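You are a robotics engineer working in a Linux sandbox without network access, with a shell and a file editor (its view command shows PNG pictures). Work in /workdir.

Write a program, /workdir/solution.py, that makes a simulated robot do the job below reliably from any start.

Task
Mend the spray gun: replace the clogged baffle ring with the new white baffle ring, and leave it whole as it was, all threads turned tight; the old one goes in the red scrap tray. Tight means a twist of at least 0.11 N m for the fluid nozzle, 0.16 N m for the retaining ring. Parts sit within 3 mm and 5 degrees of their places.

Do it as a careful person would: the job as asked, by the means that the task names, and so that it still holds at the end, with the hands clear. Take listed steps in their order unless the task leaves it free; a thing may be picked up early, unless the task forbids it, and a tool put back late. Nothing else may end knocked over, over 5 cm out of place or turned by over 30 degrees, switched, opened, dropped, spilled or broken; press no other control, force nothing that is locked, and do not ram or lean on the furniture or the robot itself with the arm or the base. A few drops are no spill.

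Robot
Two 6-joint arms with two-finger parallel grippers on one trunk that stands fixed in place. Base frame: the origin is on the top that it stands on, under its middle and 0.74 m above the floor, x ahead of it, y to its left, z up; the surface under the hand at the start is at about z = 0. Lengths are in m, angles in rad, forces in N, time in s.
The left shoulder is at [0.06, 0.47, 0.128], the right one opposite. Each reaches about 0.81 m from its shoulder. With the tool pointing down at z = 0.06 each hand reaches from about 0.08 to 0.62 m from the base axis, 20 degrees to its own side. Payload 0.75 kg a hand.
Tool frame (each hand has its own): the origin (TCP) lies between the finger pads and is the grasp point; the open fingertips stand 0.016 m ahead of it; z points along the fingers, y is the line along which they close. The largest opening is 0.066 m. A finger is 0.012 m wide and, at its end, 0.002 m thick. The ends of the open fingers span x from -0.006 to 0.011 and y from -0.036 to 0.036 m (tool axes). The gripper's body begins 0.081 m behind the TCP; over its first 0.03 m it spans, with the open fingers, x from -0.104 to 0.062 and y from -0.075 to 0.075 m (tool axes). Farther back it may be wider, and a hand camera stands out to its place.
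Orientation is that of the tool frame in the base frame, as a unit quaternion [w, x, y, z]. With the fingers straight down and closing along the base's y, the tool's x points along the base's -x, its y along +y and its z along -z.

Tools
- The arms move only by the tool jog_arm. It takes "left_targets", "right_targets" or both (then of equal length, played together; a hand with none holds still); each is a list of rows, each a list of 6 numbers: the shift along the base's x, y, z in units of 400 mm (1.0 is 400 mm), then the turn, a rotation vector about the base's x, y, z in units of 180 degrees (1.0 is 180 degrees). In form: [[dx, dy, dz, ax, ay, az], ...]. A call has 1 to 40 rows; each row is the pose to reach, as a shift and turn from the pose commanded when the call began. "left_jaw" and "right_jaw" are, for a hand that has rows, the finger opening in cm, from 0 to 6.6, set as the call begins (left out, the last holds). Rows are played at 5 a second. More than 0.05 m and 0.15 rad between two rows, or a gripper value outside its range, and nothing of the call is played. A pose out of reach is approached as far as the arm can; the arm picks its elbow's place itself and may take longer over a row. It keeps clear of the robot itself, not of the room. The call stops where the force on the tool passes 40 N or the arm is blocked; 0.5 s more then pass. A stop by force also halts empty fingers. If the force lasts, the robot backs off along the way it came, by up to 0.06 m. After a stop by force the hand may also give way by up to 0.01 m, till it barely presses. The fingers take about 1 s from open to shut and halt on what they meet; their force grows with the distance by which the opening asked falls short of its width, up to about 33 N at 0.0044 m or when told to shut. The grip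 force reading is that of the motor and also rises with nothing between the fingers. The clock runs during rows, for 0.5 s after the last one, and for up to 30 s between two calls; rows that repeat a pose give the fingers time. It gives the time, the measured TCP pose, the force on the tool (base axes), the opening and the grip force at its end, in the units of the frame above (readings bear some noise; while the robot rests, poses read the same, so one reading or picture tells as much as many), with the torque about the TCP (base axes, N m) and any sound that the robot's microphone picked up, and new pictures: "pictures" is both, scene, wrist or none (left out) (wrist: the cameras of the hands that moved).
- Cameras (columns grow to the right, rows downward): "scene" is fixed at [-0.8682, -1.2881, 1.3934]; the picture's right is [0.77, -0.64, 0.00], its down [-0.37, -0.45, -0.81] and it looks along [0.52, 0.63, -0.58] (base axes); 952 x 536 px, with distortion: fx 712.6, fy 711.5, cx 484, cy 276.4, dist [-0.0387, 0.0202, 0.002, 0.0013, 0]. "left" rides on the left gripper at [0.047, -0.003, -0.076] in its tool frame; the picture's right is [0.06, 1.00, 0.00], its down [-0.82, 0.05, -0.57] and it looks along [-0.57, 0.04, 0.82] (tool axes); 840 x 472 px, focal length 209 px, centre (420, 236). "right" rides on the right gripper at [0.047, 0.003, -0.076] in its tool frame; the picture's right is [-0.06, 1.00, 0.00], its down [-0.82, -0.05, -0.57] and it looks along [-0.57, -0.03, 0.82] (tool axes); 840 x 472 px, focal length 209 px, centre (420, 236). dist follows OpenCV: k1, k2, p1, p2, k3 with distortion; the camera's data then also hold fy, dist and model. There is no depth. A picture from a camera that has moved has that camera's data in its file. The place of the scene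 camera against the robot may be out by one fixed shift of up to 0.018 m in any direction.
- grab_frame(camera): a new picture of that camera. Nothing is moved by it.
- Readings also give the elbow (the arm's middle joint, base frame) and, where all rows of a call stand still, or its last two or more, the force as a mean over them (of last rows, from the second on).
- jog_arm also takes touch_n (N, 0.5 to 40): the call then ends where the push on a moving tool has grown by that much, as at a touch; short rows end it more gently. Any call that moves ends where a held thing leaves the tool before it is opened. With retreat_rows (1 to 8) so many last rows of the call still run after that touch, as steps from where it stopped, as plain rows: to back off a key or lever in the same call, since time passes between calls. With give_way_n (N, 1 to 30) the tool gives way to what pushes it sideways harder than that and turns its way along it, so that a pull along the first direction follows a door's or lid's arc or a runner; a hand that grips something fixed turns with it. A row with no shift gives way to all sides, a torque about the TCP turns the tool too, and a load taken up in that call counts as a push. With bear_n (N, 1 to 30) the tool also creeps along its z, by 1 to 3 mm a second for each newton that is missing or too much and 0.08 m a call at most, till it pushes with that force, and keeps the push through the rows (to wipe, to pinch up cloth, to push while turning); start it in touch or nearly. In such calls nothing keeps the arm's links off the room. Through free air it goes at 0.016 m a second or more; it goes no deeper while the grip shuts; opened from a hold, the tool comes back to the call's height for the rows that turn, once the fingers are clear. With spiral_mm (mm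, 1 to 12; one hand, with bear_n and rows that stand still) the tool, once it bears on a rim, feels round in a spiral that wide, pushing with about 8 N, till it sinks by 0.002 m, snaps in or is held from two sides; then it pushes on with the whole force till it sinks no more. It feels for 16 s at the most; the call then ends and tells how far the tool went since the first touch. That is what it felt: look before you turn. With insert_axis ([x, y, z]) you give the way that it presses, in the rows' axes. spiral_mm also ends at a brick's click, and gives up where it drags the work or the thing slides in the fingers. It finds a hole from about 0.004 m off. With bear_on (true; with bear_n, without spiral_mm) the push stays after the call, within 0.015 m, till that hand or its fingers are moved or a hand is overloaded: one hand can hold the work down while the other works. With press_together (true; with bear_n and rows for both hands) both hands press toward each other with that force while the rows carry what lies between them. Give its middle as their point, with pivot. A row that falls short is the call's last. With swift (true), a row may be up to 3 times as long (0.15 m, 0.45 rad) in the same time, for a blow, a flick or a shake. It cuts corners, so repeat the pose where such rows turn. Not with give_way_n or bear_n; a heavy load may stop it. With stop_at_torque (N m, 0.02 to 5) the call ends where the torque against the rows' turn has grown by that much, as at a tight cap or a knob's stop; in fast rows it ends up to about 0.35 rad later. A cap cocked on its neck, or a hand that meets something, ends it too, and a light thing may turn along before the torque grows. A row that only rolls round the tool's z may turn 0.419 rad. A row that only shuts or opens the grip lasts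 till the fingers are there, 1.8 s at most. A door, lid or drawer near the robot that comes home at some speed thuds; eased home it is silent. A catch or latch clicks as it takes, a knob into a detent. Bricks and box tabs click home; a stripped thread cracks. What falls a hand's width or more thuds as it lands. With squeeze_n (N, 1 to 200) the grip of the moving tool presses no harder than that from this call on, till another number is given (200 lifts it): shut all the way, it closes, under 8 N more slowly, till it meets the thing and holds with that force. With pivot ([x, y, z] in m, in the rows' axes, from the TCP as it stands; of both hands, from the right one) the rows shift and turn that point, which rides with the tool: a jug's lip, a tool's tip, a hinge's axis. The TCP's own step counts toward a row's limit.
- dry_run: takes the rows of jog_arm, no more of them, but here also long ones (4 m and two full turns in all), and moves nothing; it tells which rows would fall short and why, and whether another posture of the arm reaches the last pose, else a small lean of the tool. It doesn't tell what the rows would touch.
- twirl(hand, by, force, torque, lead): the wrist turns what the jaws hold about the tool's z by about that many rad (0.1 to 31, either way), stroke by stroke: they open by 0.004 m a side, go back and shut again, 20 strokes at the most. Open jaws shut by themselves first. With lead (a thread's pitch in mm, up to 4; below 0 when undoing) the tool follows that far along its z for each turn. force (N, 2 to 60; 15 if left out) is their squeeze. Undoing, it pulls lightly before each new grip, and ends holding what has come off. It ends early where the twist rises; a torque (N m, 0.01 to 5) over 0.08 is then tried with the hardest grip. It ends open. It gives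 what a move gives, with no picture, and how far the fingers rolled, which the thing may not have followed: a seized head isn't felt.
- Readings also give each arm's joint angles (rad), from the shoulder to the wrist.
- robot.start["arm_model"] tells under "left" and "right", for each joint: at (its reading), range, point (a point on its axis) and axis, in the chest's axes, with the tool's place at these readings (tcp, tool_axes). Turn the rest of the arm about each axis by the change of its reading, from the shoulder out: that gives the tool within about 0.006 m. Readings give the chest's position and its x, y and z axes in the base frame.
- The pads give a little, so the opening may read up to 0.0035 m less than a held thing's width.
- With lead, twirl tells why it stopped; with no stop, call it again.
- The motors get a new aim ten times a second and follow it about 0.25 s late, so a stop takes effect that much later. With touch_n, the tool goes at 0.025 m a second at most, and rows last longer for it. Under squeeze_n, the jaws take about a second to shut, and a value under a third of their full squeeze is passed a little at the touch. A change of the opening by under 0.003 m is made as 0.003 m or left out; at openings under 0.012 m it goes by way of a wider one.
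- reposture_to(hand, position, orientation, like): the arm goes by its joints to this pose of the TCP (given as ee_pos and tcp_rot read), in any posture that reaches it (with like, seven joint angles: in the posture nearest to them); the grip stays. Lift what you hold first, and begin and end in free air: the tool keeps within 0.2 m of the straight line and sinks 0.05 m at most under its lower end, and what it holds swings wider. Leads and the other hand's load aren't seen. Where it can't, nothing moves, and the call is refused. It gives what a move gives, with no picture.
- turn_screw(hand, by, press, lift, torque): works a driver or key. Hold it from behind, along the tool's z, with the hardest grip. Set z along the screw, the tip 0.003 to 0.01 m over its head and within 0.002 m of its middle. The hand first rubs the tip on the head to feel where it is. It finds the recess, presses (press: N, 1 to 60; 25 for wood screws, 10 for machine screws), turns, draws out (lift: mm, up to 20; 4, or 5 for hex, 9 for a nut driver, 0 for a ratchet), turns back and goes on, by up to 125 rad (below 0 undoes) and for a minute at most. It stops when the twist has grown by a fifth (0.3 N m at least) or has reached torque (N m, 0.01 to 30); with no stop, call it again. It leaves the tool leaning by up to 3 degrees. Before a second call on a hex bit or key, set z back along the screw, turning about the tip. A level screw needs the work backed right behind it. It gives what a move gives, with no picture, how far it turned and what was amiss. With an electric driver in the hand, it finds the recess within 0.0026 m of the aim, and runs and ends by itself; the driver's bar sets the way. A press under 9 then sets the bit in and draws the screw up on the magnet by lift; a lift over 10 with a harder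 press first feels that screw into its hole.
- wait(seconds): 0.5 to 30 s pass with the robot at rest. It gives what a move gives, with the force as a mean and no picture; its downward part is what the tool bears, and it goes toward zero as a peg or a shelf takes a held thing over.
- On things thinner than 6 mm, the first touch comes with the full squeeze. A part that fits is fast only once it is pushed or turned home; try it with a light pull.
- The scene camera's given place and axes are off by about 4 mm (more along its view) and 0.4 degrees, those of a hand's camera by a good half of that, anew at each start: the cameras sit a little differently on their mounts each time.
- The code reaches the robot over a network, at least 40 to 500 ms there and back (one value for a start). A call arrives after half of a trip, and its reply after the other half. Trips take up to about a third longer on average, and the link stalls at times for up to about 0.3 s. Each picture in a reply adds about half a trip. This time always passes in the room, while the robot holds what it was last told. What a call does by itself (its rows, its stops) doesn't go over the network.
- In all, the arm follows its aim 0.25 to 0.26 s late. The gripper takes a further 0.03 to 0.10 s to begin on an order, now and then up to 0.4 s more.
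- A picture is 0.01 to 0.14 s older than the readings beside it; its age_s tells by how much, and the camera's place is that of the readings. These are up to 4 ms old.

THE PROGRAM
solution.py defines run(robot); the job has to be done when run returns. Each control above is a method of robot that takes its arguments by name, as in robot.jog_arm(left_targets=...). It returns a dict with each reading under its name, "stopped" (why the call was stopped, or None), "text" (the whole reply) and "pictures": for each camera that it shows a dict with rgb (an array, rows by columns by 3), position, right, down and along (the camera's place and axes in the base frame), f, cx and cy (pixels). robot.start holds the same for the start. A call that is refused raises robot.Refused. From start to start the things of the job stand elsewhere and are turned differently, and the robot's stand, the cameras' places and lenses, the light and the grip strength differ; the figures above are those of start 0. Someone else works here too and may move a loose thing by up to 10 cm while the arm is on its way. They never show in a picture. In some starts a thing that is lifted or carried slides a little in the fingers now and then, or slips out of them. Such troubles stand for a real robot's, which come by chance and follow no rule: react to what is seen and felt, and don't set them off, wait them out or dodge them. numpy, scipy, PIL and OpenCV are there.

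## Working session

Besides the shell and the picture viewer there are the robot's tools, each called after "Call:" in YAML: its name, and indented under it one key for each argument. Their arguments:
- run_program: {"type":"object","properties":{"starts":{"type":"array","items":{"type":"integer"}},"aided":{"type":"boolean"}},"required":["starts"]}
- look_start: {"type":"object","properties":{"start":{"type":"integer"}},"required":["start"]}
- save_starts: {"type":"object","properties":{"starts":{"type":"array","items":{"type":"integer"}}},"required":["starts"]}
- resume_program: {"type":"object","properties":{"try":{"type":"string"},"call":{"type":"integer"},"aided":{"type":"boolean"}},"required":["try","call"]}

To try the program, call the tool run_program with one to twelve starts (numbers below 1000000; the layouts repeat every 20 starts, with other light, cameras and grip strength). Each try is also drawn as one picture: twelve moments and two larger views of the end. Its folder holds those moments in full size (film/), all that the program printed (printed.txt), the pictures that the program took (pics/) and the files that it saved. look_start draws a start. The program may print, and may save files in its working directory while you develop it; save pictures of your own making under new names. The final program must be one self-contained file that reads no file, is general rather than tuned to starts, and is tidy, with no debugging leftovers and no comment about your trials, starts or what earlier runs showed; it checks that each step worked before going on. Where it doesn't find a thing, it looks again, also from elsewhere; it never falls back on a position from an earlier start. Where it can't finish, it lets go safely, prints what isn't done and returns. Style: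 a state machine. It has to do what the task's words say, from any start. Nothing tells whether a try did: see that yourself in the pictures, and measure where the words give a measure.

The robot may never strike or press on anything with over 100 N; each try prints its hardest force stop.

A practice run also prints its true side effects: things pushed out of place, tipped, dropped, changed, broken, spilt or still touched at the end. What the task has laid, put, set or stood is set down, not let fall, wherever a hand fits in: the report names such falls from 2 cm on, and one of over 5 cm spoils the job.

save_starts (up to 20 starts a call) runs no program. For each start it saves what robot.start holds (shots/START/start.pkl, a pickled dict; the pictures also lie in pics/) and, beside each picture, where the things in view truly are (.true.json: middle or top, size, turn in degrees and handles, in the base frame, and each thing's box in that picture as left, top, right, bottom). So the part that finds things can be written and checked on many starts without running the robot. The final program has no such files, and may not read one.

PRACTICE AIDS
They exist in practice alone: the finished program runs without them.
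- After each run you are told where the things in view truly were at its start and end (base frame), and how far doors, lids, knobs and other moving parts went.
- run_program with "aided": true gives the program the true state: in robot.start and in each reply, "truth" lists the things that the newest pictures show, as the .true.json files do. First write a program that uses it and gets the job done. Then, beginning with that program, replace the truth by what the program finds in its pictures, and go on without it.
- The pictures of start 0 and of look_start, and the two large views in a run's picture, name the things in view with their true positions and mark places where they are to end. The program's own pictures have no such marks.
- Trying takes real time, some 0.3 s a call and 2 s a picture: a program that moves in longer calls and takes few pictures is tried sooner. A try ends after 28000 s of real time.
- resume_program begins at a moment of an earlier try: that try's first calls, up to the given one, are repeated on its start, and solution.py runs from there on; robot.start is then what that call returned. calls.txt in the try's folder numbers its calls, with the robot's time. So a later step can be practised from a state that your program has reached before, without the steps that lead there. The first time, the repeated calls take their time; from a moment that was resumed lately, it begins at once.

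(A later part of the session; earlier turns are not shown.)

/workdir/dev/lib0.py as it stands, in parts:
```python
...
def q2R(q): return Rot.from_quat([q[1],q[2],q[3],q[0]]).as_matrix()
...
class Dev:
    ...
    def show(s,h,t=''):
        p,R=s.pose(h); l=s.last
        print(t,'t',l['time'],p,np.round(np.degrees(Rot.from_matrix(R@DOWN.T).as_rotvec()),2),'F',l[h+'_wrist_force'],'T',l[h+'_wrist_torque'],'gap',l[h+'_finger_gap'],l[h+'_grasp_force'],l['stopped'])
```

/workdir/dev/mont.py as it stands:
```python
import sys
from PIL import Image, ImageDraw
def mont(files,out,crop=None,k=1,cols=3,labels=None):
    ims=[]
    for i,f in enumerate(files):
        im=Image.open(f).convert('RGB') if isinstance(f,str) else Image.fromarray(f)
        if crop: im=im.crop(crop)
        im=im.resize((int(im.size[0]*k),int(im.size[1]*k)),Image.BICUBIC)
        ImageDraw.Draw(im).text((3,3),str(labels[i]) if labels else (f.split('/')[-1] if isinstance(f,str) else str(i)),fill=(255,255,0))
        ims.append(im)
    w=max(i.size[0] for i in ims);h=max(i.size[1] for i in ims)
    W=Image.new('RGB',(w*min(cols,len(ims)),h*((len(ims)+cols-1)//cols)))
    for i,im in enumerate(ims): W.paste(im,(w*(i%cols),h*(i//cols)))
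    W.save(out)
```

View /workdir/v/right1.png

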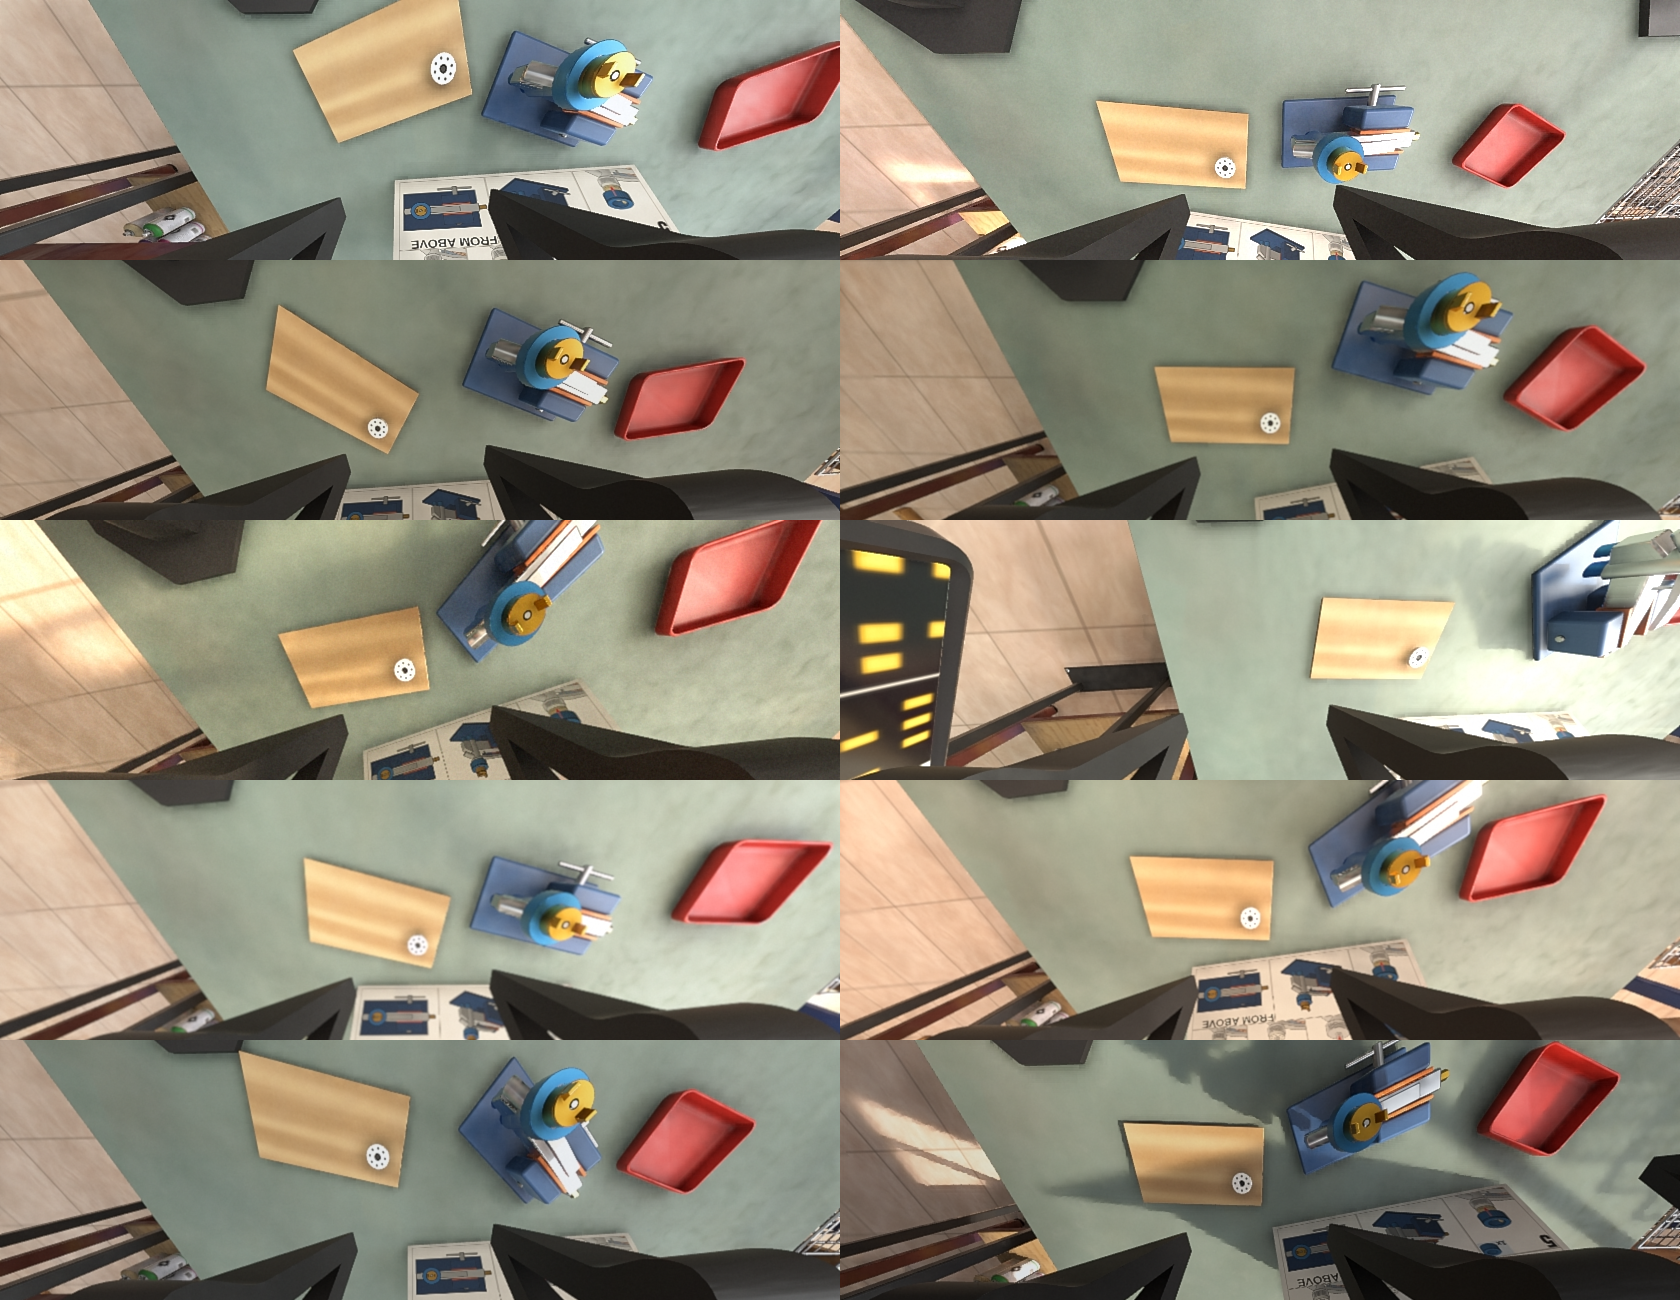

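```bash
mkdir -p /workdir/src; cd /workdir; cat > dev/core0.py <<'E'
import cv2
import numpy as np
from scipy.spatial.transform import Rotation

def rot(v): return Rotation.from_rotvec(v).as_matrix()
def rotvec(R): return Rotation.from_matrix(R).as_rotvec()
def rot_z(a): return rot([0,0,a])
def ramp(x, lo, hi): return np.clip((x-lo)/(hi-lo),0,1)

class Pose:
    def __init__(s,R=None,t=(0,0,0)):
        s.R=np.eye(3) if R is None else np.asarray(R,float); s.t=np.asarray(t,float)
    def __matmul__(s,o): return Pose(s.R@o.R,s.R@o.t+s.t)
    def __call__(s,X): return np.asarray(X)@s.R.T+s.t
    def inv(s): return Pose(s.R.T,-s.R.T@s.t)

class Box:
    def __init__(s,lo,hi,r=0.,mat=None,n=10):
        s.lo=np.array(lo,float);s.hi=np.array(hi,float);s.r=r;s.mat=mat;s.n=n
        s.mid=(s.lo+s.hi)/2
    def outline(s,eye):
        half=(s.hi-s.lo)/2-s.r
        X=[];T=[];ok=[]
        for a in range(3):
            b,c=(a+1)%3,(a+2)%3
            n=max(2,int(round(s.n*half[a]/half.max()))) if not hasattr(s,'cnt') else s.cnt[a]
            u=((np.arange(n)+.5)/n*2-1)*half[a]*.96
            for sb in(-1,1):
                for sc in(-1,1):
                    cen=np.array([s.mid[b]+sb*half[b],s.mid[c]+sc*half[c]])
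                    e=eye[[b,c]]-cen; d=np.hypot(*e)+1e-9; e=e/d; k=min(s.r/d,1.)
                    side=np.array([-e[1],e[0]])*np.sqrt(1-k*k)
                    nr=max((k*e+side,k*e-side),key=lambda v:min(sb*v[0],sc*v[1]))
                    P=np.empty((n,3));P[:,a]=s.mid[a]+u;P[:,[b,c]]=cen+s.r*nr
                    X.append(P);T.append(np.tile(np.eye(3)[a],(n,1)));ok.append(np.full(n,min(sb*nr[0],sc*nr[1])>=0))
        return np.vstack(X),np.vstack(T),np.concatenate(ok)
    def hides(s,eye,X,grow=0.):
        d=X-eye; d=np.where(abs(d)<1e-9,1e-9,d)
        g=grow-0.3*s.r
        t0=(s.lo-g-eye)/d;t1=(s.hi+g-eye)/d
        a=np.minimum(t0,t1).max(1);b=np.maximum(t0,t1).min(1)
        return (a<b)&(b>0)&(a<1-(0.002+grow)/np.linalg.norm(d,axis=1))

class Drum:
    def __init__(s,r,z0,z1,mat=None,n=36,top=False):
        s.r=r;s.z0=z0;s.z1=z1;s.mat=mat;s.n=n;s.mid=np.array([0,0,(z0+z1)/2]);s.top=top
    def outline(s,eye):
        a=np.arange(s.n)*2*np.pi/s.n
        u=np.c_[np.cos(a),np.sin(a),0*a];tan=np.c_[-u[:,1],u[:,0],0*a]
        front=u@eye>s.r
        X=[u*s.r+[0,0,s.z1],u*s.r+[0,0,s.z0]];T=[tan,tan]
        ok=[(front!=(eye[2]>s.z1))|(s.top&(eye[2]>s.z1)),front!=(eye[2]<s.z0)]
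        d=np.hypot(eye[0],eye[1]);h=np.arccos(min(1,s.r/max(d,1e-9)));m=4
        for sg in(-1,1):
            b=np.arctan2(eye[1],eye[0])+sg*h
            X.append(np.c_[np.full(m,s.r*np.cos(b)),np.full(m,s.r*np.sin(b)),s.z0+(np.arange(m)+.5)/m*(s.z1-s.z0)])
            T.append(np.tile([0,0,1.],(m,1)));ok.append(np.full(m,d>s.r*1.3))
        return np.vstack(X),np.vstack(T),np.concatenate(ok)
    def hides(s,eye,X,grow=0.):
        d=X-eye; d=np.where(abs(d)<1e-9,1e-9,d)
        A=d[:,0]**2+d[:,1]**2;B=d[:,:2]@eye[:2];C=eye[:2]@eye[:2]-(s.r+grow)**2
        D=B*B-A*C;q=np.sqrt(np.maximum(D,0))
        z0=(s.z0-grow-eye[2])/d[:,2];z1=(s.z1+grow-eye[2])/d[:,2]
        a=np.maximum((-B-q)/A,np.minimum(z0,z1));b=np.minimum((-B+q)/A,np.maximum(z0,z1))
        return (D>0)&(a<b)&(b>0)&(a<1-(0.002+grow)/np.linalg.norm(d,axis=1))

class Pic:
    def __init__(s,p):
        s.raw=p['rgb'];s.f=p['f'];s.c=np.array([p['cx'],p['cy']])-.5
        R=np.array([p['right'],p['down'],p['along']],float).T
        u,_,v=np.linalg.svd(R)
        s.read=Pose(u@v,p['position'])
        im=cv2.GaussianBlur(p['rgb'].astype(np.float32),(0,0),0.6)
        a,b=s.chroma(im)
        tb=(abs(a+.05)<.075)&(abs(b+.12)<.1)&(im[...,1]>60)&(im[...,1]<235)
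        if tb.mean()>.03:
            im=im*np.exp([-.05-np.median(a[tb]),0,-.12-np.median(b[tb])]).astype(np.float32)
        s.im=im; s.a,s.b=s.chroma(im); s.maps={}
    @staticmethod
    def chroma(im):
        l=np.log(im+8);return l[...,0]-l[...,1],l[...,2]-l[...,1]
    def mat(s,m):
        if m not in s.maps:
            a,b=s.a,s.b
            s.maps[m]={'vice':lambda:ramp(b,-.02,.2)*ramp(a,-.75,-.45),
              'ring':lambda:ramp(-a,.25,.5)*ramp(b,-.15,.05),
              'brass':lambda:ramp(-b,.25,.6)*ramp(a,-.25,-.05)*ramp(-b-1.5*a,-.1,.15),
              'wood':lambda:ramp(a-b,.15,.42)*ramp(-a,-.5,-.35),
              'pad':lambda:ramp(a,.15,.45),
              'red':lambda:ramp(a,.15,.5)*ramp(b+.5*a,-.1,.1),
              'dark':lambda:ramp(-s.im.max(2),-110,-60)}[m]().astype(np.float32)
        return s.maps[m]
    def project(s,C): return C[...,:2]/np.maximum(C[...,2:],1e-3)*s.f+s.c
    def sample(s,im,uv):
        uv=uv.astype(np.float32);return cv2.remap(im,uv[...,0],uv[...,1],cv2.INTER_LINEAR,borderMode=cv2.BORDER_REPLICATE)
    def find(s,uv,n,mat,reach):
        st=.5;k=np.arange(-reach-4,reach+4.01,st)
        t=np.c_[-n[:,1],n[:,0]]
        G=uv[:,None]+k[None,:,None]*n[:,None]
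        M=sum(s.sample(s.mat(mat),G+o*t[:,None]) for o in(-1,0,1))/3
        P=sum(s.sample(s.im,G+o*t[:,None]) for o in(-1,0,1))/3
        idx=np.arange(8,len(k)-8)
        score=sum(M[:,idx-j]-M[:,idx+j] for j in(2,3,4))/3
        best=np.argmax(score-.25*(k[idx]/reach)**2,1);r=np.arange(len(uv))
        sc=score[r,best];i=idx[best]
        w=np.arange(-5,6);Q=P[r[:,None],i[:,None]+w]
        d=Q[:,1:3].mean(1)-Q[:,-3:-1].mean(1);con=np.linalg.norm(d,axis=1)+1e-6
        g=np.einsum('nkc,nc->nk',Q[:,:-2]-Q[:,2:],d/con[:,None])
        g=np.maximum(g-.4*g.max(1,keepdims=True),0)+1e-9
        off=k[i]+st*(g*w[1:-1]).sum(1)/g.sum(1)
        return off,ramp(sc,.2,.6)*ramp(con,8,35)
E
cat > dev/ba.py <<'E'
import sys,pickle
sys.path.insert(0,'dev')
from core0 import *
from mont import *
np.set_printoptions(precision=2,suppress=True,linewidth=200)
def finger_mask(pic):
    d=(pic.mat('dark')>.5).astype(np.uint8); d[:170]=0
    m=np.zeros(d.shape,np.uint8)
    cv2.fillPoly(m,[np.array([[350,190],[356,216],[280,472],[0,472],[0,260],[150,235]]),np.array([[482,182],[476,208],[590,472],[840,472],[840,200],[640,215]])],1)
    return m
def samples(bodies,cam):
    out=[]
    for bi,(pose,solids) in enumerate(bodies):
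        eye=pose.inv()(cam.t)
        for si,s in enumerate(solids):
            if s.mat is None: continue
            X,T,ok=s.outline(eye)
            out.append((pose(X),T@pose.R.T,ok,pose(s.mid),s.mat,(bi,si)))
    return out
def allX(bodies,cam): return np.vstack([o[0] for o in samples(bodies,cam)])
def measure(pic,bodies,cam,reach,fm):
    ci=cam.inv();res=[]
    for X,T,ok,mid,mat,key in samples(bodies,cam):
        C=ci(X);uv=pic.project(C);t=pic.project(ci(X+1e-4*T))-uv
        tl=np.linalg.norm(t,axis=1,keepdims=True)+1e-12;t/=tl
        n=np.c_[-t[:,1],t[:,0]];n*=np.sign(((uv-pic.project(ci(mid)))*n).sum(1))[:,None]
        ok=ok&(C[:,2]>.03)&(uv>3).all(1)&(uv<[836,468]).all(1)&(tl[:,0]*C[:,2]/pic.f>.25e-4)
        ok&=pic.sample(fm,uv[None])[0]==0
        for bi,(pose,solids) in enumerate(bodies):
            pi=pose.inv()
            for si,s in enumerate(solids):
                if (bi,si)!=key: ok&=~s.hides(pi(cam.t),pi(X),0.001)
        off=np.zeros(len(X));w=np.zeros(len(X))
        if ok.any(): off[ok],w[ok]=pic.find(uv[ok],n[ok],mat,reach)
        res.append((uv+off[:,None]*n,n,w,ok,uv))
    return [np.concatenate(x) for x in zip(*res)]
def draw(pic,m,crop=(200,0,650,300),k=3):
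    im=cv2.resize(pic.raw,None,fx=k,fy=k,interpolation=cv2.INTER_CUBIC)
    q,n,w,ok,uv=m
    for i in np.nonzero(ok)[0]:
        a=(uv[i]+.5)*k-.5;t=np.array([-n[i,1],n[i,0]])*3
        cv2.line(im,tuple(((a-t)*16).astype(int)),tuple(((a+t)*16).astype(int)),(255,0,255) if w[i]>.2 else (255,255,0),1,cv2.LINE_AA,4)
        if w[i]>.2: cv2.circle(im,tuple((((q[i]+.5)*k-.5)*16).astype(int)),20,(0,255,0),-1,cv2.LINE_AA,4)
    return im[crop[1]*k:crop[3]*k,crop[0]*k:crop[2]*k]
def bump(cam,d,piv): 
    R=rot(d[:3]);return Pose(R@cam.R,R@(cam.t-piv)+piv+d[3:])
def bundle(pics,cams,P,free,model,sched,sig=None,cprior=(.05,.01)):
    fms=[finger_mask(p) for p in pics]
    P0=dict(P)
    for reach,fr in sched:
        fr=free if fr else []
        nf=len(fr);N=nf+6*len(pics);H=np.zeros((N,N));g=np.zeros(N);tot=[]
        B=model(P);Bs=[model({**P,k:P[k]+1e-5}) for k in fr];ms=[]
        for j,(pic,cam) in enumerate(zip(pics,cams)):
            Bj=B(j) if callable(B) else B
            m=measure(pic,Bj,cam,reach,fms[j]);ms.append(m);q,n,w,ok,uv=m;u=w>0
            X=allX(Bj,cam)[u];f=lambda c,X:(pic.project(c.inv()(X))*n[u]).sum(1)
            f0=f(cam,X);r=(q[u]*n[u]).sum(1)-f0
            J=np.c_[np.array([(f(cam,allX(b(j) if callable(b) else b,cam)[u])-f0)/1e-5 for b in Bs]).reshape(nf,u.sum()).T,np.array([(f(bump(cam,e*1e-5,cam.t),X)-f0)/1e-5 for e in np.eye(6)]).T]
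            ww=w[u]/(1+(r/max(.4,reach/4))**2)/.5**2
            ix=np.r_[np.arange(nf),nf+6*j+np.arange(6)]
            H[np.ix_(ix,ix)]+=J.T@(J*ww[:,None]);g[ix]+=J.T@(ww*r)
            pr=np.r_[[1/cprior[0]**2]*3,[1/cprior[1]**2]*3];e=np.r_[rotvec(cam.R@pic.read.R.T),cam.t-pic.read.t]
            H[ix[nf:],ix[nf:]]+=pr;g[ix[nf:]]-=pr*e
            tot.append(r)
        for i,k in enumerate(fr):
            sg=(sig or {}).get(k,.005);H[i,i]+=1/sg**2;g[i]-=(P[k]-P0[k])/sg**2
        d=np.linalg.solve(H,g)
        for i,k in enumerate(fr):P[k]+=d[i]
        cams=[bump(c,d[nf+6*j:nf+6*j+6],c.t) for j,c in enumerate(cams)]
        r=np.concatenate(tot);print(reach,len(r),'mad',round(1.48*np.median(abs(r)),3))
    sd=np.sqrt(np.diag(np.linalg.inv(H)))
    print({k:(round(P[k]*1000,2),round(sd[i]*1000,2)) for i,k in enumerate(fr)}.__repr__().replace('np.float64',''))
    return cams,ms
def BX(lo,hi,r,mat,cnt):
    b=Box(lo,hi,r,mat);b.cnt=cnt;return b
E
cat > dev/ba1.py <<'E'
import sys;sys.path.insert(0,'dev')
from ba import *
L=[d for d in pickle.load(open('runs/003_start9/log.pkl','rb')) if d['tag']!='start' and d['pictures']]
pics=[Pic(d['pictures']['right']) for d in L]
P=dict(px0=-.132,px1=.04,py=.048,pz=.012,jx0=-.122,jx1=-.052,jy0=.015,jy1=.038,jz=.095,ox0=-.12,ox1=-.054,oy0=.011,oy1=.015,oz=.102,
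 rr=.0235,rz0=.137,rz1=.161,cr=.014,cz=.181,bx=.238,by=-.293,ba=np.radians(-99),bz=.014,bl=.11,bw=.06)
def model(P):
    G=[BX([P['px0'],-P['py'],0],[P['px1'],P['py'],P['pz']],.003,'vice',(24,14,2))]
    for sg in(1,-1):
        y=sorted([sg*P['jy0'],sg*P['jy1']]);G.append(BX([P['jx0'],y[0],.01],[P['jx1'],y[1],P['jz']],.004,'vice',(12,4,8)))
        y=sorted([sg*P['oy0'],sg*P['oy1']]);G.append(BX([P['ox0'],y[0],.07],[P['ox1'],y[1],P['oz']],0,'pad',(12,1,2)))
    G+=[Box([-.135,-.011,.07],[0,.011,.1]),Box([-.1,-.008,.1],[0,.008,.12]),Drum(.014,.012,.14),Box([0,-.01,.04],[.04,.01,.115]),Box([-.12,-.066,.055],[-.05,-.04,.07]),
        Drum(P['rr'],P['rz0'],P['rz1'],'ring',48),Drum(P['cr'],.161,P['cz'],'brass'),Box([-.015,-.004,.18],[-.008,.004,.191]),Box([.008,-.004,.18],[.015,.004,.191])]
    return [(Pose(rot_z(np.radians(-83)),[.21,-.021,0]),G),(Pose(rot_z(P['ba']),[P['bx'],P['by'],0]),[BX([-P['bl'],-P['bw'],0],[P['bl'],P['bw'],P['bz']],0,'wood',(24,14,1))])]
if __name__=='__main__':
    free=[k for k in P if k not in('rz1',)]
    cams,ms=bundle(pics,[p.read for p in pics],P,free,model,[(14,0),(10,0),(8,1),(8,1),(6,1),(4,1),(3,1),(3,1),(2,1),(2,1)],dict(ba=.02,bl=.0003,bw=.0003))
    pickle.dump((P,cams),open('dev/ba1.pkl','wb'))
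    for i,(p,c) in enumerate(zip(pics,cams)):
        from lib0 import q2R
        T=Pose(q2R(L[i]['right_tcp_rot']),L[i]['right_ee_pos']);E=c@p.read.inv()
        print(i,np.degrees(rotvec(E.R)),1000*(E(T.t)-T.t),np.array(L[i]['right_joint angles']))
    idx=[2,5,8,13]
    mont([draw(pics[i],ms[i],(300,0,600,280)) for i in idx],'v/a.png',None,1,2,idx)
E
time python3 dev/ba1.py
```

```text
14 4498 mad 5.938
10 4641 mad 1.889
8 4616 mad 1.495
8 4643 mad 0.628
6 4579 mad 0.534
4 4535 mad 0.482
3 4355 mad 0.389
3 4490 mad 0.372
2 4286 mad 0.338
2 4353 mad 0.311
{'px0': ((-128.32), (0.57)), 'px1': ((39.96), (0.18)), 'py': ((50.4), (0.08)), 'pz': ((9.25), (0.26)), 'jx0': ((-114.06), (0.25)), 'jx1': ((-51.93), (0.18)), 'jy0': ((15.19), (0.07)), 'jy1': ((39.14), (0.08)), 'jz': ((81.71), (0.28)), 'ox0': ((-123.59), (2.71)), 'ox1': ((-53.24), (0.3)), 'oy0': ((11.2), (0.56)), 'oy1': ((14.88), (0.12)), 'oz': ((86.73), (1.19)), 'rr': ((23.23), (0.06)), 'rz0': ((137.85), (0.13)), 'cr': ((13.31), (0.05)), 'cz': ((179.38), (0.19)), 'bx': ((240.64), (0.16)), 'by': ((-295.54), (0.38)), 'ba': ((-1725.86), (0.65)), 'bz': ((6.67), (0.32)), 'bl': ((110.53), (0.17)), 'bw': ((60.01), (0.08))}
0 [-0.33 -1.12  1.45] [-4.86  4.35  0.41] [1.25 0.61 0.   0.4  0.   2.13 1.25]
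1 [-0.54 -1.16  1.64] [-3.75  4.58 -1.64] [1.25 0.45 0.   0.87 0.   1.83 1.25]
2 [-0.43 -1.29  1.73] [-3.53  3.89 -0.71] [1.24 0.41 0.   1.06 0.   1.67 1.24]
3 [-0.43 -1.25  1.78] [-4.85  1.72 -0.24] [1.24 0.41 0.   1.04 0.   1.69 0.72]
4 [-0.49 -1.16  1.77] [-4.4   0.21 -0.65] [1.25 0.42 0.   1.03 0.01 1.7  0.2 ]
5 [-0.52 -1.02  1.74] [-3.28 -1.01 -2.04] [ 1.25  0.42  0.    1.03  0.    1.7  -0.33]
6 [-0.4  -0.93  1.95] [-1.12 -2.63 -1.45] [ 1.25  0.42  0.    1.03  0.    1.69 -0.85]
7 [-0.7  -0.77  1.87] [ 1.29 -2.82 -0.94] [ 1.25  0.42  0.    1.03  0.    1.69 -1.38]
8 [-0.78 -0.96  1.8 ] [ 2.19 -1.25 -1.05] [ 1.25  0.42  0.    1.03  0.    1.7  -1.89]
9 [-0.55 -0.99  1.82] [-3.25 -0.51 -1.96] [ 1.25  0.43  0.    1.02 -0.01  1.7  -0.32]
10 [-0.47 -1.27  1.74] [-3.66  4.02 -0.92] [ 1.25  0.43  0.    1.02 -0.01  1.7   1.25]
11 [-0.42 -1.25  1.65] [-1.69  5.07 -1.17] [ 1.25  0.41  0.    1.03 -0.    1.69  1.77]
12 [-0.43 -1.29  1.77] [ 0.57  4.36 -1.78] [ 1.25  0.41  0.    1.03 -0.    1.69  2.3 ]
13 [-0.41 -1.28  1.85] [ 1.68  4.9  -0.25] [ 1.25  0.41  0.    1.03 -0.    1.7   2.82]
14 [-0.43 -1.16  1.7 ] [-3.29  4.06 -0.59] [1.24 0.43 0.   1.01 0.01 1.7  1.24]
15 [-0.72 -0.66  1.99] [-1.88  3.75 -1.78] [ 1.4   0.34  0.    1.11 -0.18  1.66  1.39]
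16 [-1.03 -0.91  1.93] [-2.94  1.84 -0.83] [ 1.28  0.14  0.    1.39 -0.04  1.44  0.23]
17 [-0.97 -1.36  1.79] [-1.82 -0.92 -2.49] [ 1.11  0.24  0.    1.26  0.15  1.55 -0.98]
18 [-1.01 -0.79  1.81] [-2.56  1.78 -0.47] [ 1.24  0.1   0.    1.44 -0.01  1.6   0.19]
19 [-1.56 -1.06  2.29] [-2.33  0.93 -1.6 ] [ 1.24 -0.07  0.    1.88 -0.01  0.96  0.02]
20 [-0.41 -1.33  2.43] [-2.81 -3.04 -1.45] [ 1.21 -0.09  0.    2.1   0.01  0.79 -0.02]
21 [-0.97 -0.77  1.84] [-2.31  0.39  0.46] [ 1.19 -0.04  0.    1.65 -0.    1.55  0.14]
22 [-0.59 -0.5   2.02] [-0.16 -0.82  0.27] [ 0.87 -0.12  0.    1.79  0.    1.46  0.34]
23 [-0.44 -0.44  2.22] [ 0.3  -1.02 -0.25] [ 0.86 -0.05  0.    2.    0.    1.19  0.34]
24 [-0.67 -0.87  2.45] [-0.58 -0.37 -1.03] [ 0.87  0.05  0.    2.11 -0.01  0.99  0.35]
25 [-0.65 -0.77  2.49] [-0.49 -0.13 -1.24] [0.87 0.08 0.   2.13 0.   0.94 0.34]
26 [-0.59 -0.53  2.43] [-0.57 -3.65 -1.2 ] [ 0.87  0.07  0.    2.12  0.    0.95 -0.71]
27 [-0.64 -0.5   2.39] [ 0.93  0.75 -0.98] [ 0.87  0.07  0.    2.1  -0.01  0.96  0.88]
28 [-0.3   0.05  2.37] [ 3.57  0.49 -1.26] [0.87 0.07 0.   2.13 0.   0.95 1.65]
29 [-0.72 -0.25  2.26] [ 1.14 -0.25  0.18] [ 0.6  -0.16  0.    2.35  0.01  0.96  0.6 ]
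30 [-0.38 -0.43  1.88] [ 1.22 -2.    0.96] [ 0.62 -0.34  0.    1.84 -0.01  1.63  0.62]
real	0m19.417s
user	0m18.832s
sys	0m0.707s
```

View /workdir/v/a.png

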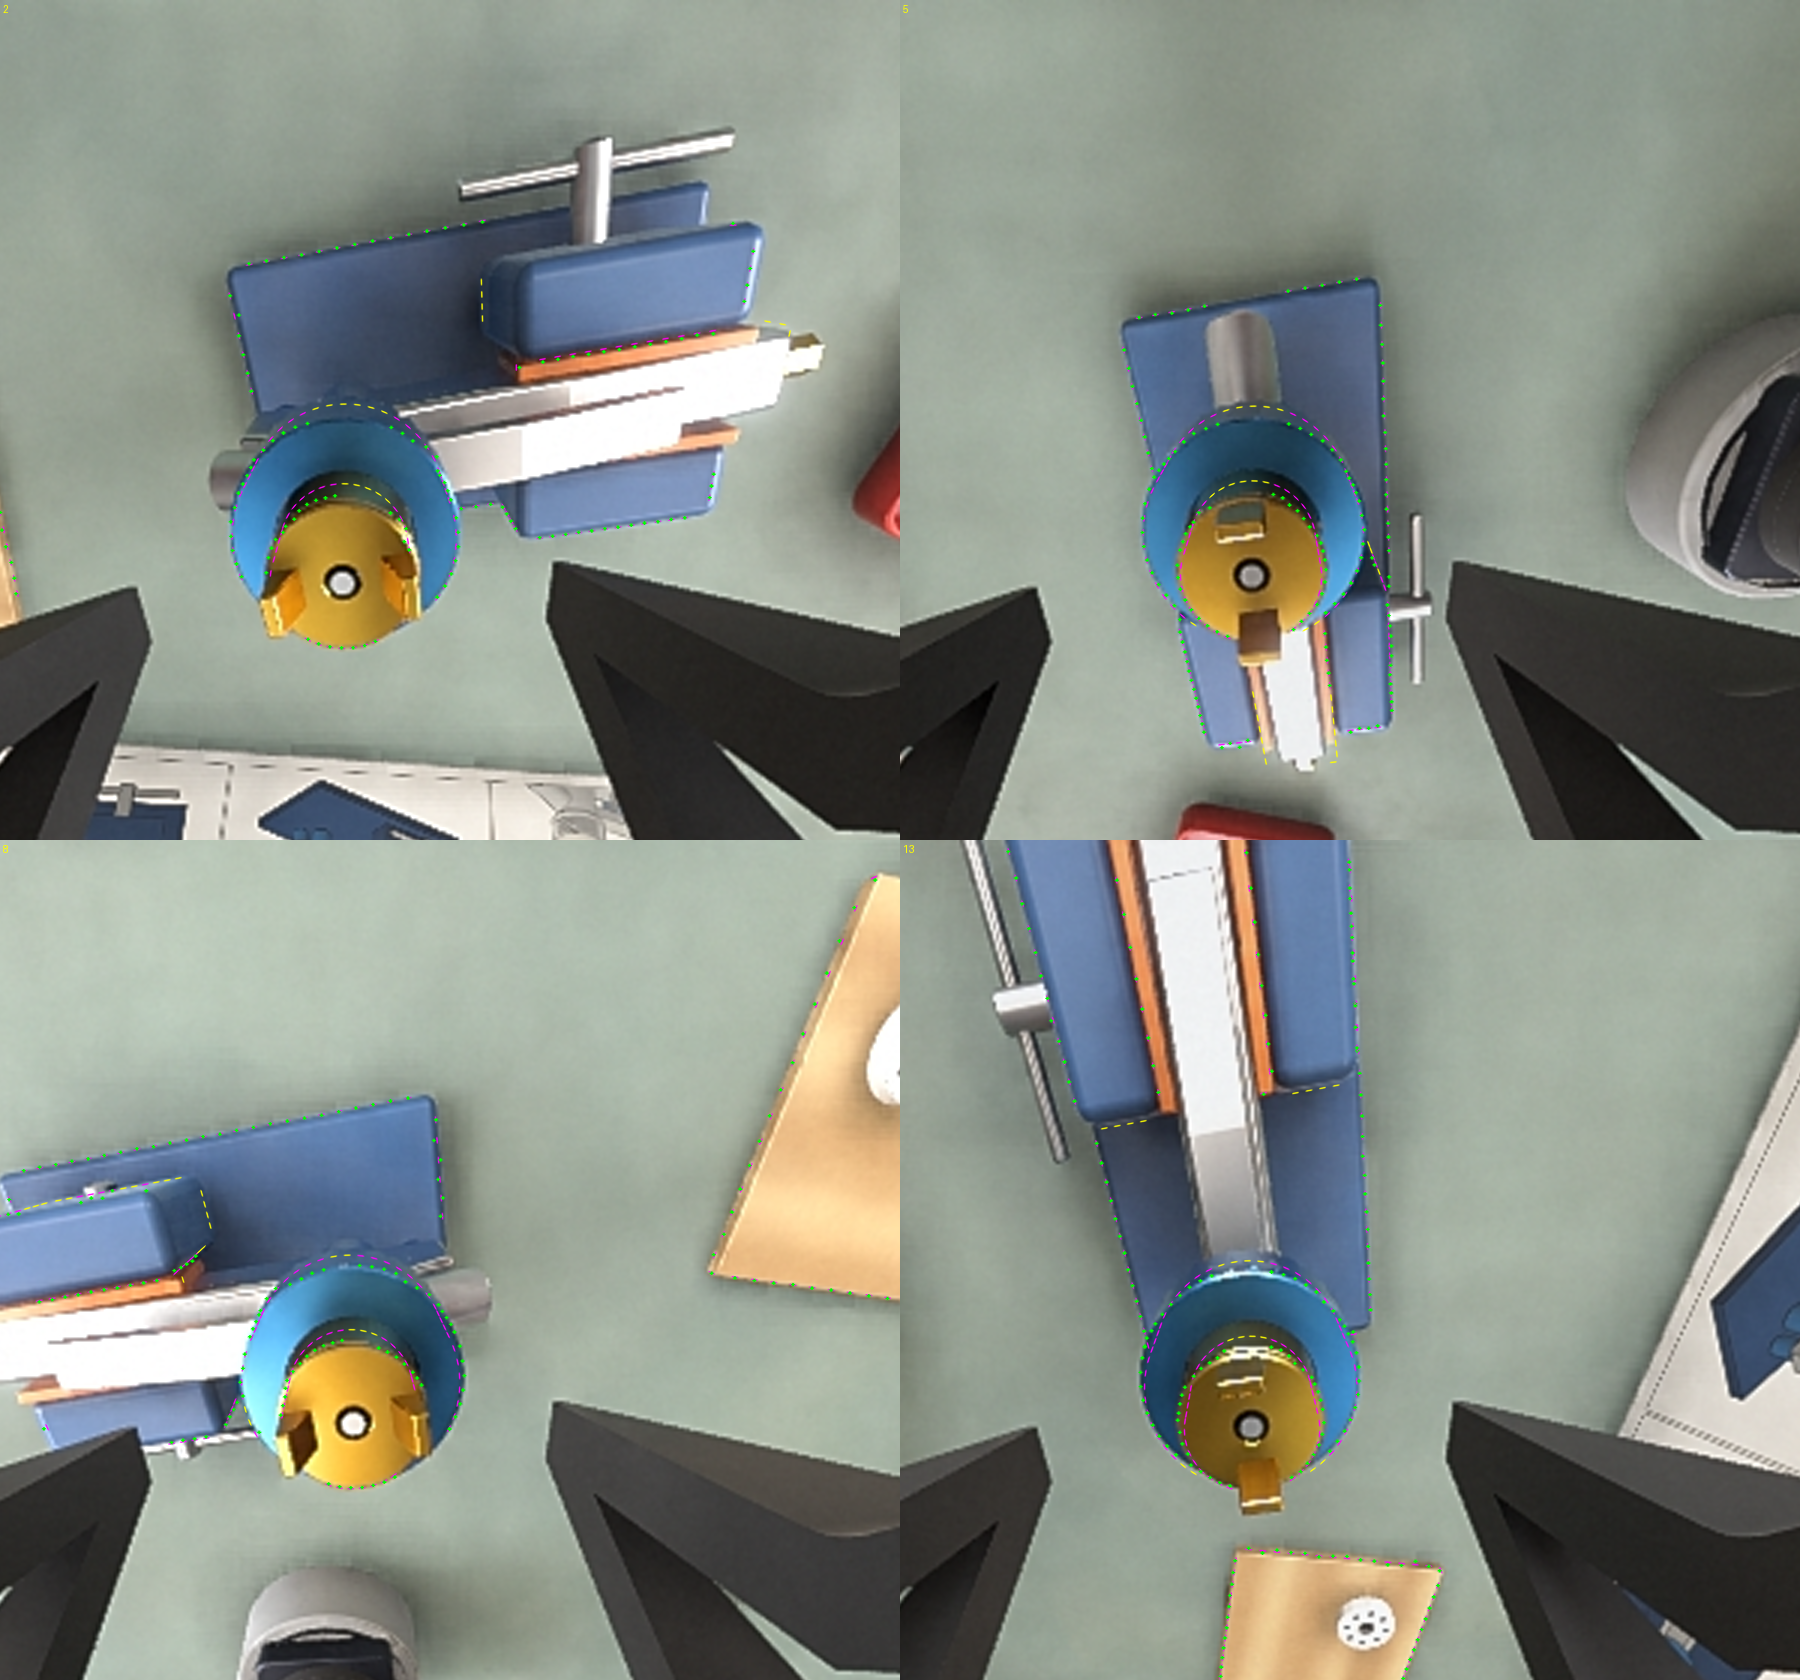

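```bash
cd /workdir; cat > dev/fing.py <<'E'
import sys;sys.path.insert(0,'dev')
from ba import *
from lib0 import q2R
from scipy.optimize import least_squares
import ba1
def mount(d,h):
    p=Pic(d['pictures'][h]);return Pose(q2R(d[h+'_tcp_rot']),d[h+'_ee_pos']).inv()@p.read
S=[pickle.load(open(f'shots/{s}/start.pkl','rb')) for s in range(20)]
np.set_printoptions(precision=4)
for h in['right','left']:
    M=[mount(d,h) for d in S]
    t=np.array([m.t for m in M]);r=np.array([rotvec(m.R) for m in M])
    print(h,t.mean(0),t.std(0),r.mean(0),np.degrees(r.std(0)))
    print(rot(r.mean(0)).T)
L=[d for d in pickle.load(open('runs/002_start0/log.pkl','rb')) if d['tag']=='jaw']
mont([L[i]['pictures']['right']['rgb'] for i in [1,3,5,6]],'v/a.png',(200,150,640,400),2,2)
E
python3 dev/fing.py
```

```text
right [ 0.0468  0.0032 -0.0768] [0.0006 0.0008 0.0002] [-0.4683 -0.4975  1.5752] [0.0598 0.0536 0.0587]
[[-0.0604  0.9982  0.    ]
 [-0.8171 -0.0495 -0.5744]
 [-0.5733 -0.0347  0.8186]]
left [ 0.047  -0.0028 -0.0749] [0.0002 0.0002 0.0002] [-0.4903 -0.4607  1.4596] [0.0615 0.0588 0.0631]
[[ 0.06    0.9982 -0.0007]
 [-0.8169  0.0487 -0.5746]
 [-0.5736  0.035   0.8184]]
```

View /workdir/v/a.png

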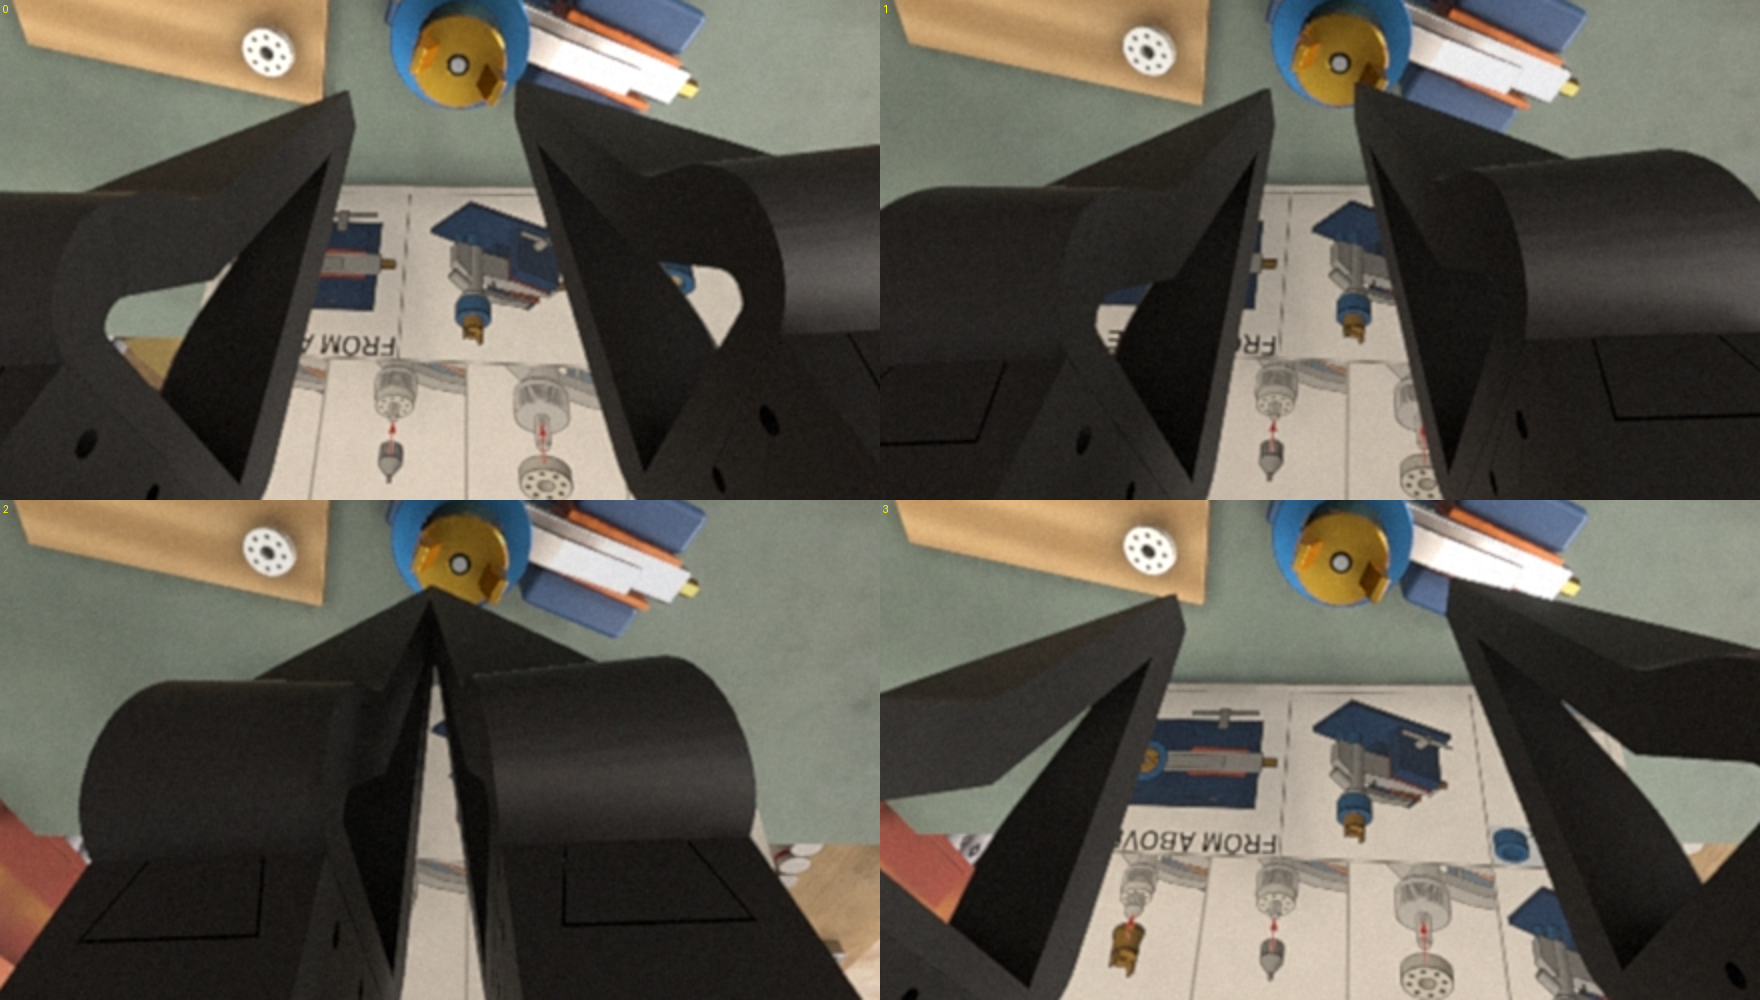

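```bash
cd /workdir; cat > dev/fing.py <<'E'
import sys;sys.path.insert(0,'dev')
from ba import *
from lib0 import q2R
from scipy.optimize import least_squares
import ba1
np.set_printoptions(precision=5)
NOM={'right':Pose(rot([-0.4683,-0.4975,1.5752]),[.047,.003,-.076]),'left':Pose(rot([-0.4903,-0.4607,1.4596]),[.047,-.003,-.076])}
S=[pickle.load(open(f'shots/{s}/start.pkl','rb')) for s in range(20)]
obs=[] # pic, gap, mount id
ids={}
def add(d,h,key):
    ids.setdefault((h,key),len(ids));obs.append((Pic(d['pictures'][h]),d[h+'_finger_gap'],ids[(h,key)]))
for s,d in enumerate(S):
    for h in NOM: add(d,h,s)
for d in pickle.load(open('runs/002_start0/log.pkl','rb')):
    if d['tag']=='jaw' and d['right_finger_gap']>.015: add(d,'right',0)
for d in ba1.L[::4]: add(d,'right',9)
keys=list(ids)
# corners: A (outer, back), 1, 2, C
F=np.array([[.018,.024,-.02],[.006,.0005,.016],[-.006,0.,.016],[-.013,0.0,-.02]])
def pts(F,gap):
    X=[];T=[];O=[]
    for sg in(-1,1):
        Q=F+[0,gap/2,0];Q=Q*[1,sg,1];mid=Q.mean(0)
        for i,(n,a,b) in enumerate([(14,.1,.93),(4,.25,.75),(14,.07,.95)]):
            u=np.linspace(a,b,n)[:,None];X.append(Q[i]+u*(Q[i+1]-Q[i]));T.append(np.tile(Q[i+1]-Q[i],(n,1)));O.append(np.tile(mid,(n,1)))
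    return np.vstack(X),np.vstack(T),np.vstack(O)
def meas(pic,M,F,gap,reach):
    X,T,O=pts(F,gap);ci=M.inv();uv=pic.project(ci(X));t=pic.project(ci(X+1e-3*T))-uv;t/=np.linalg.norm(t,axis=1,keepdims=True)
    n=np.c_[-t[:,1],t[:,0]];n*=np.sign(((uv-pic.project(ci(O)))*n).sum(1))[:,None]
    off,w=pic.find(uv,n,'dark',reach);return uv+off[:,None]*n,n,w,w>=0,uv
free=[(0,0),(0,1),(1,0),(1,1),(2,0),(2,2),(2,1),(3,0),(3,1)]
def unpack(x):
    G=F.copy()
    for i,f in enumerate(free):G[f]+=x[i]
    D=x[len(free):].reshape(-1,6)
    return G,[Pose(rot(D[i,:3])@NOM[k[0]].R,NOM[k[0]].t+D[i,3:]) for i,k in enumerate(keys)],D
x=np.zeros(len(free)+6*len(keys))
for reach in[14,12,8,4,2,2]:
    G,M,D=unpack(x);ms=[meas(p,M[i],G,g,reach) for p,g,i in obs]
    def res(x):
        G,M,D=unpack(x);r=[((m[0]-p.project(M[i].inv()(pts(G,g)[0])))*m[1]).sum(1)*np.sqrt(m[2]) for (p,g,i),m in zip(obs,ms)]
        return np.r_[np.concatenate(r)/.3,(D/([.003]*3+[.002]*3)).ravel(),x[:len(free)]/.01]
    for it in range(2):
        r=res(x);J=np.array([(res(x+e*1e-6)-r)/1e-6 for e in np.eye(len(x))]).T
        w=1/(1+(r/max(1.5,reach))**2);w[-len(x):]=1
        x=x-np.linalg.solve(J.T@(J*w[:,None]),J.T@(w*r))
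    print(reach,1.48*np.median(abs(r[r!=0]))*.3)
G,M,D=unpack(x);print(G)
np.set_printoptions(precision=2)
for h in NOM:
    d=D[[i for i,k in enumerate(keys) if k[0]==h]];print(h,np.degrees(d[:,:3]).mean(0),np.degrees(d[:,:3]).std(0),d[:,3:].mean(0)*1e3,d[:,3:].std(0)*1e3)
for k in[('right',0),('right',9)]: print(k,np.degrees(D[ids[k],:3]),D[ids[k],3:]*1e3)
# roll axis from the sweep
P,cams=pickle.load(open('dev/ba1.pkl','rb'));Mo=M[ids[('right',9)]]
for i in range(2,15):
    d=ba1.L[i];T=Pose(q2R(d['right_tcp_rot']),d['right_ee_pos']);W=cams[i]@Mo.inv()
    print(i,np.degrees(rotvec(W.R@T.R.T)),(W.t-T.t)*1e3,d['right_joint angles'][-1])
mont([draw(obs[i][0],ms[i],(240,160,600,330),2) for i in[0,1,10,42]],'v/a.png',None,1,2)
E
time python3 dev/fing.py
```

```text
14 0.5566087009193351
12 0.20128527790620696
8 0.131657055274747
4 0.111001436503296
2 0.10020897035589187
2 0.09877526703761963
[[ 0.01539  0.01703 -0.02   ]
 [ 0.00843  0.00036  0.016  ]
 [-0.00145 -0.00003  0.015  ]
 [-0.01431  0.00358 -0.02   ]]
right [ 0.06 -0.    0.05] [0.12 0.11 0.12] [-0.12 -0.02  0.41] [1.65 1.32 2.77]
left [-0.05  0.   -0.1 ] [0.1  0.11 0.15] [ 0.12 -0.16 -1.18] [2.09 1.21 2.9 ]
('right', 0) [-0.27 -0.08  0.07] [ 1.74  1.   -2.4 ]
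('right', 9) [0.03 0.24 0.14] [ 0.48  2.4  -2.53]
2 [-0.44 -1.5   1.91] [-1.75  2.28 -2.33] 1.243
3 [-0.23 -1.48  1.93] [-1.96  1.09 -2.21] 0.717
4 [-0.15 -1.26  1.97] [-1.24  0.38 -2.37] 0.201
5 [-0.26 -0.99  1.97] [ 0.09  0.74 -3.45] -0.328
6 [-0.13 -0.73  2.18] [ 1.06 -0.03 -3.09] -0.85
7 [-0.57 -0.44  1.97] [ 2.37  0.33 -2.35] -1.377
8 [-0.74 -0.61  2.  ] [ 1.96  1.64 -2.87] -1.888
9 [-0.23 -0.94  2.04] [-0.1   0.97 -3.62] -0.316
10 [-0.46 -1.47  1.94] [-1.79  2.31 -2.48] 1.251
11 [-0.55 -1.56  1.81] [-1.22  3.15 -2.78] 1.773
12 [-0.72 -1.48  1.96] [-0.31  3.13 -3.3 ] 2.302
13 [-0.76 -1.25  2.06] [ 0.06  4.66 -1.97] 2.822
14 [-0.33 -1.52  1.9 ] [-1.91  2.6  -2.24] 1.237
real	0m24.317s
user	0m24.701s
sys	0m1.009s
```

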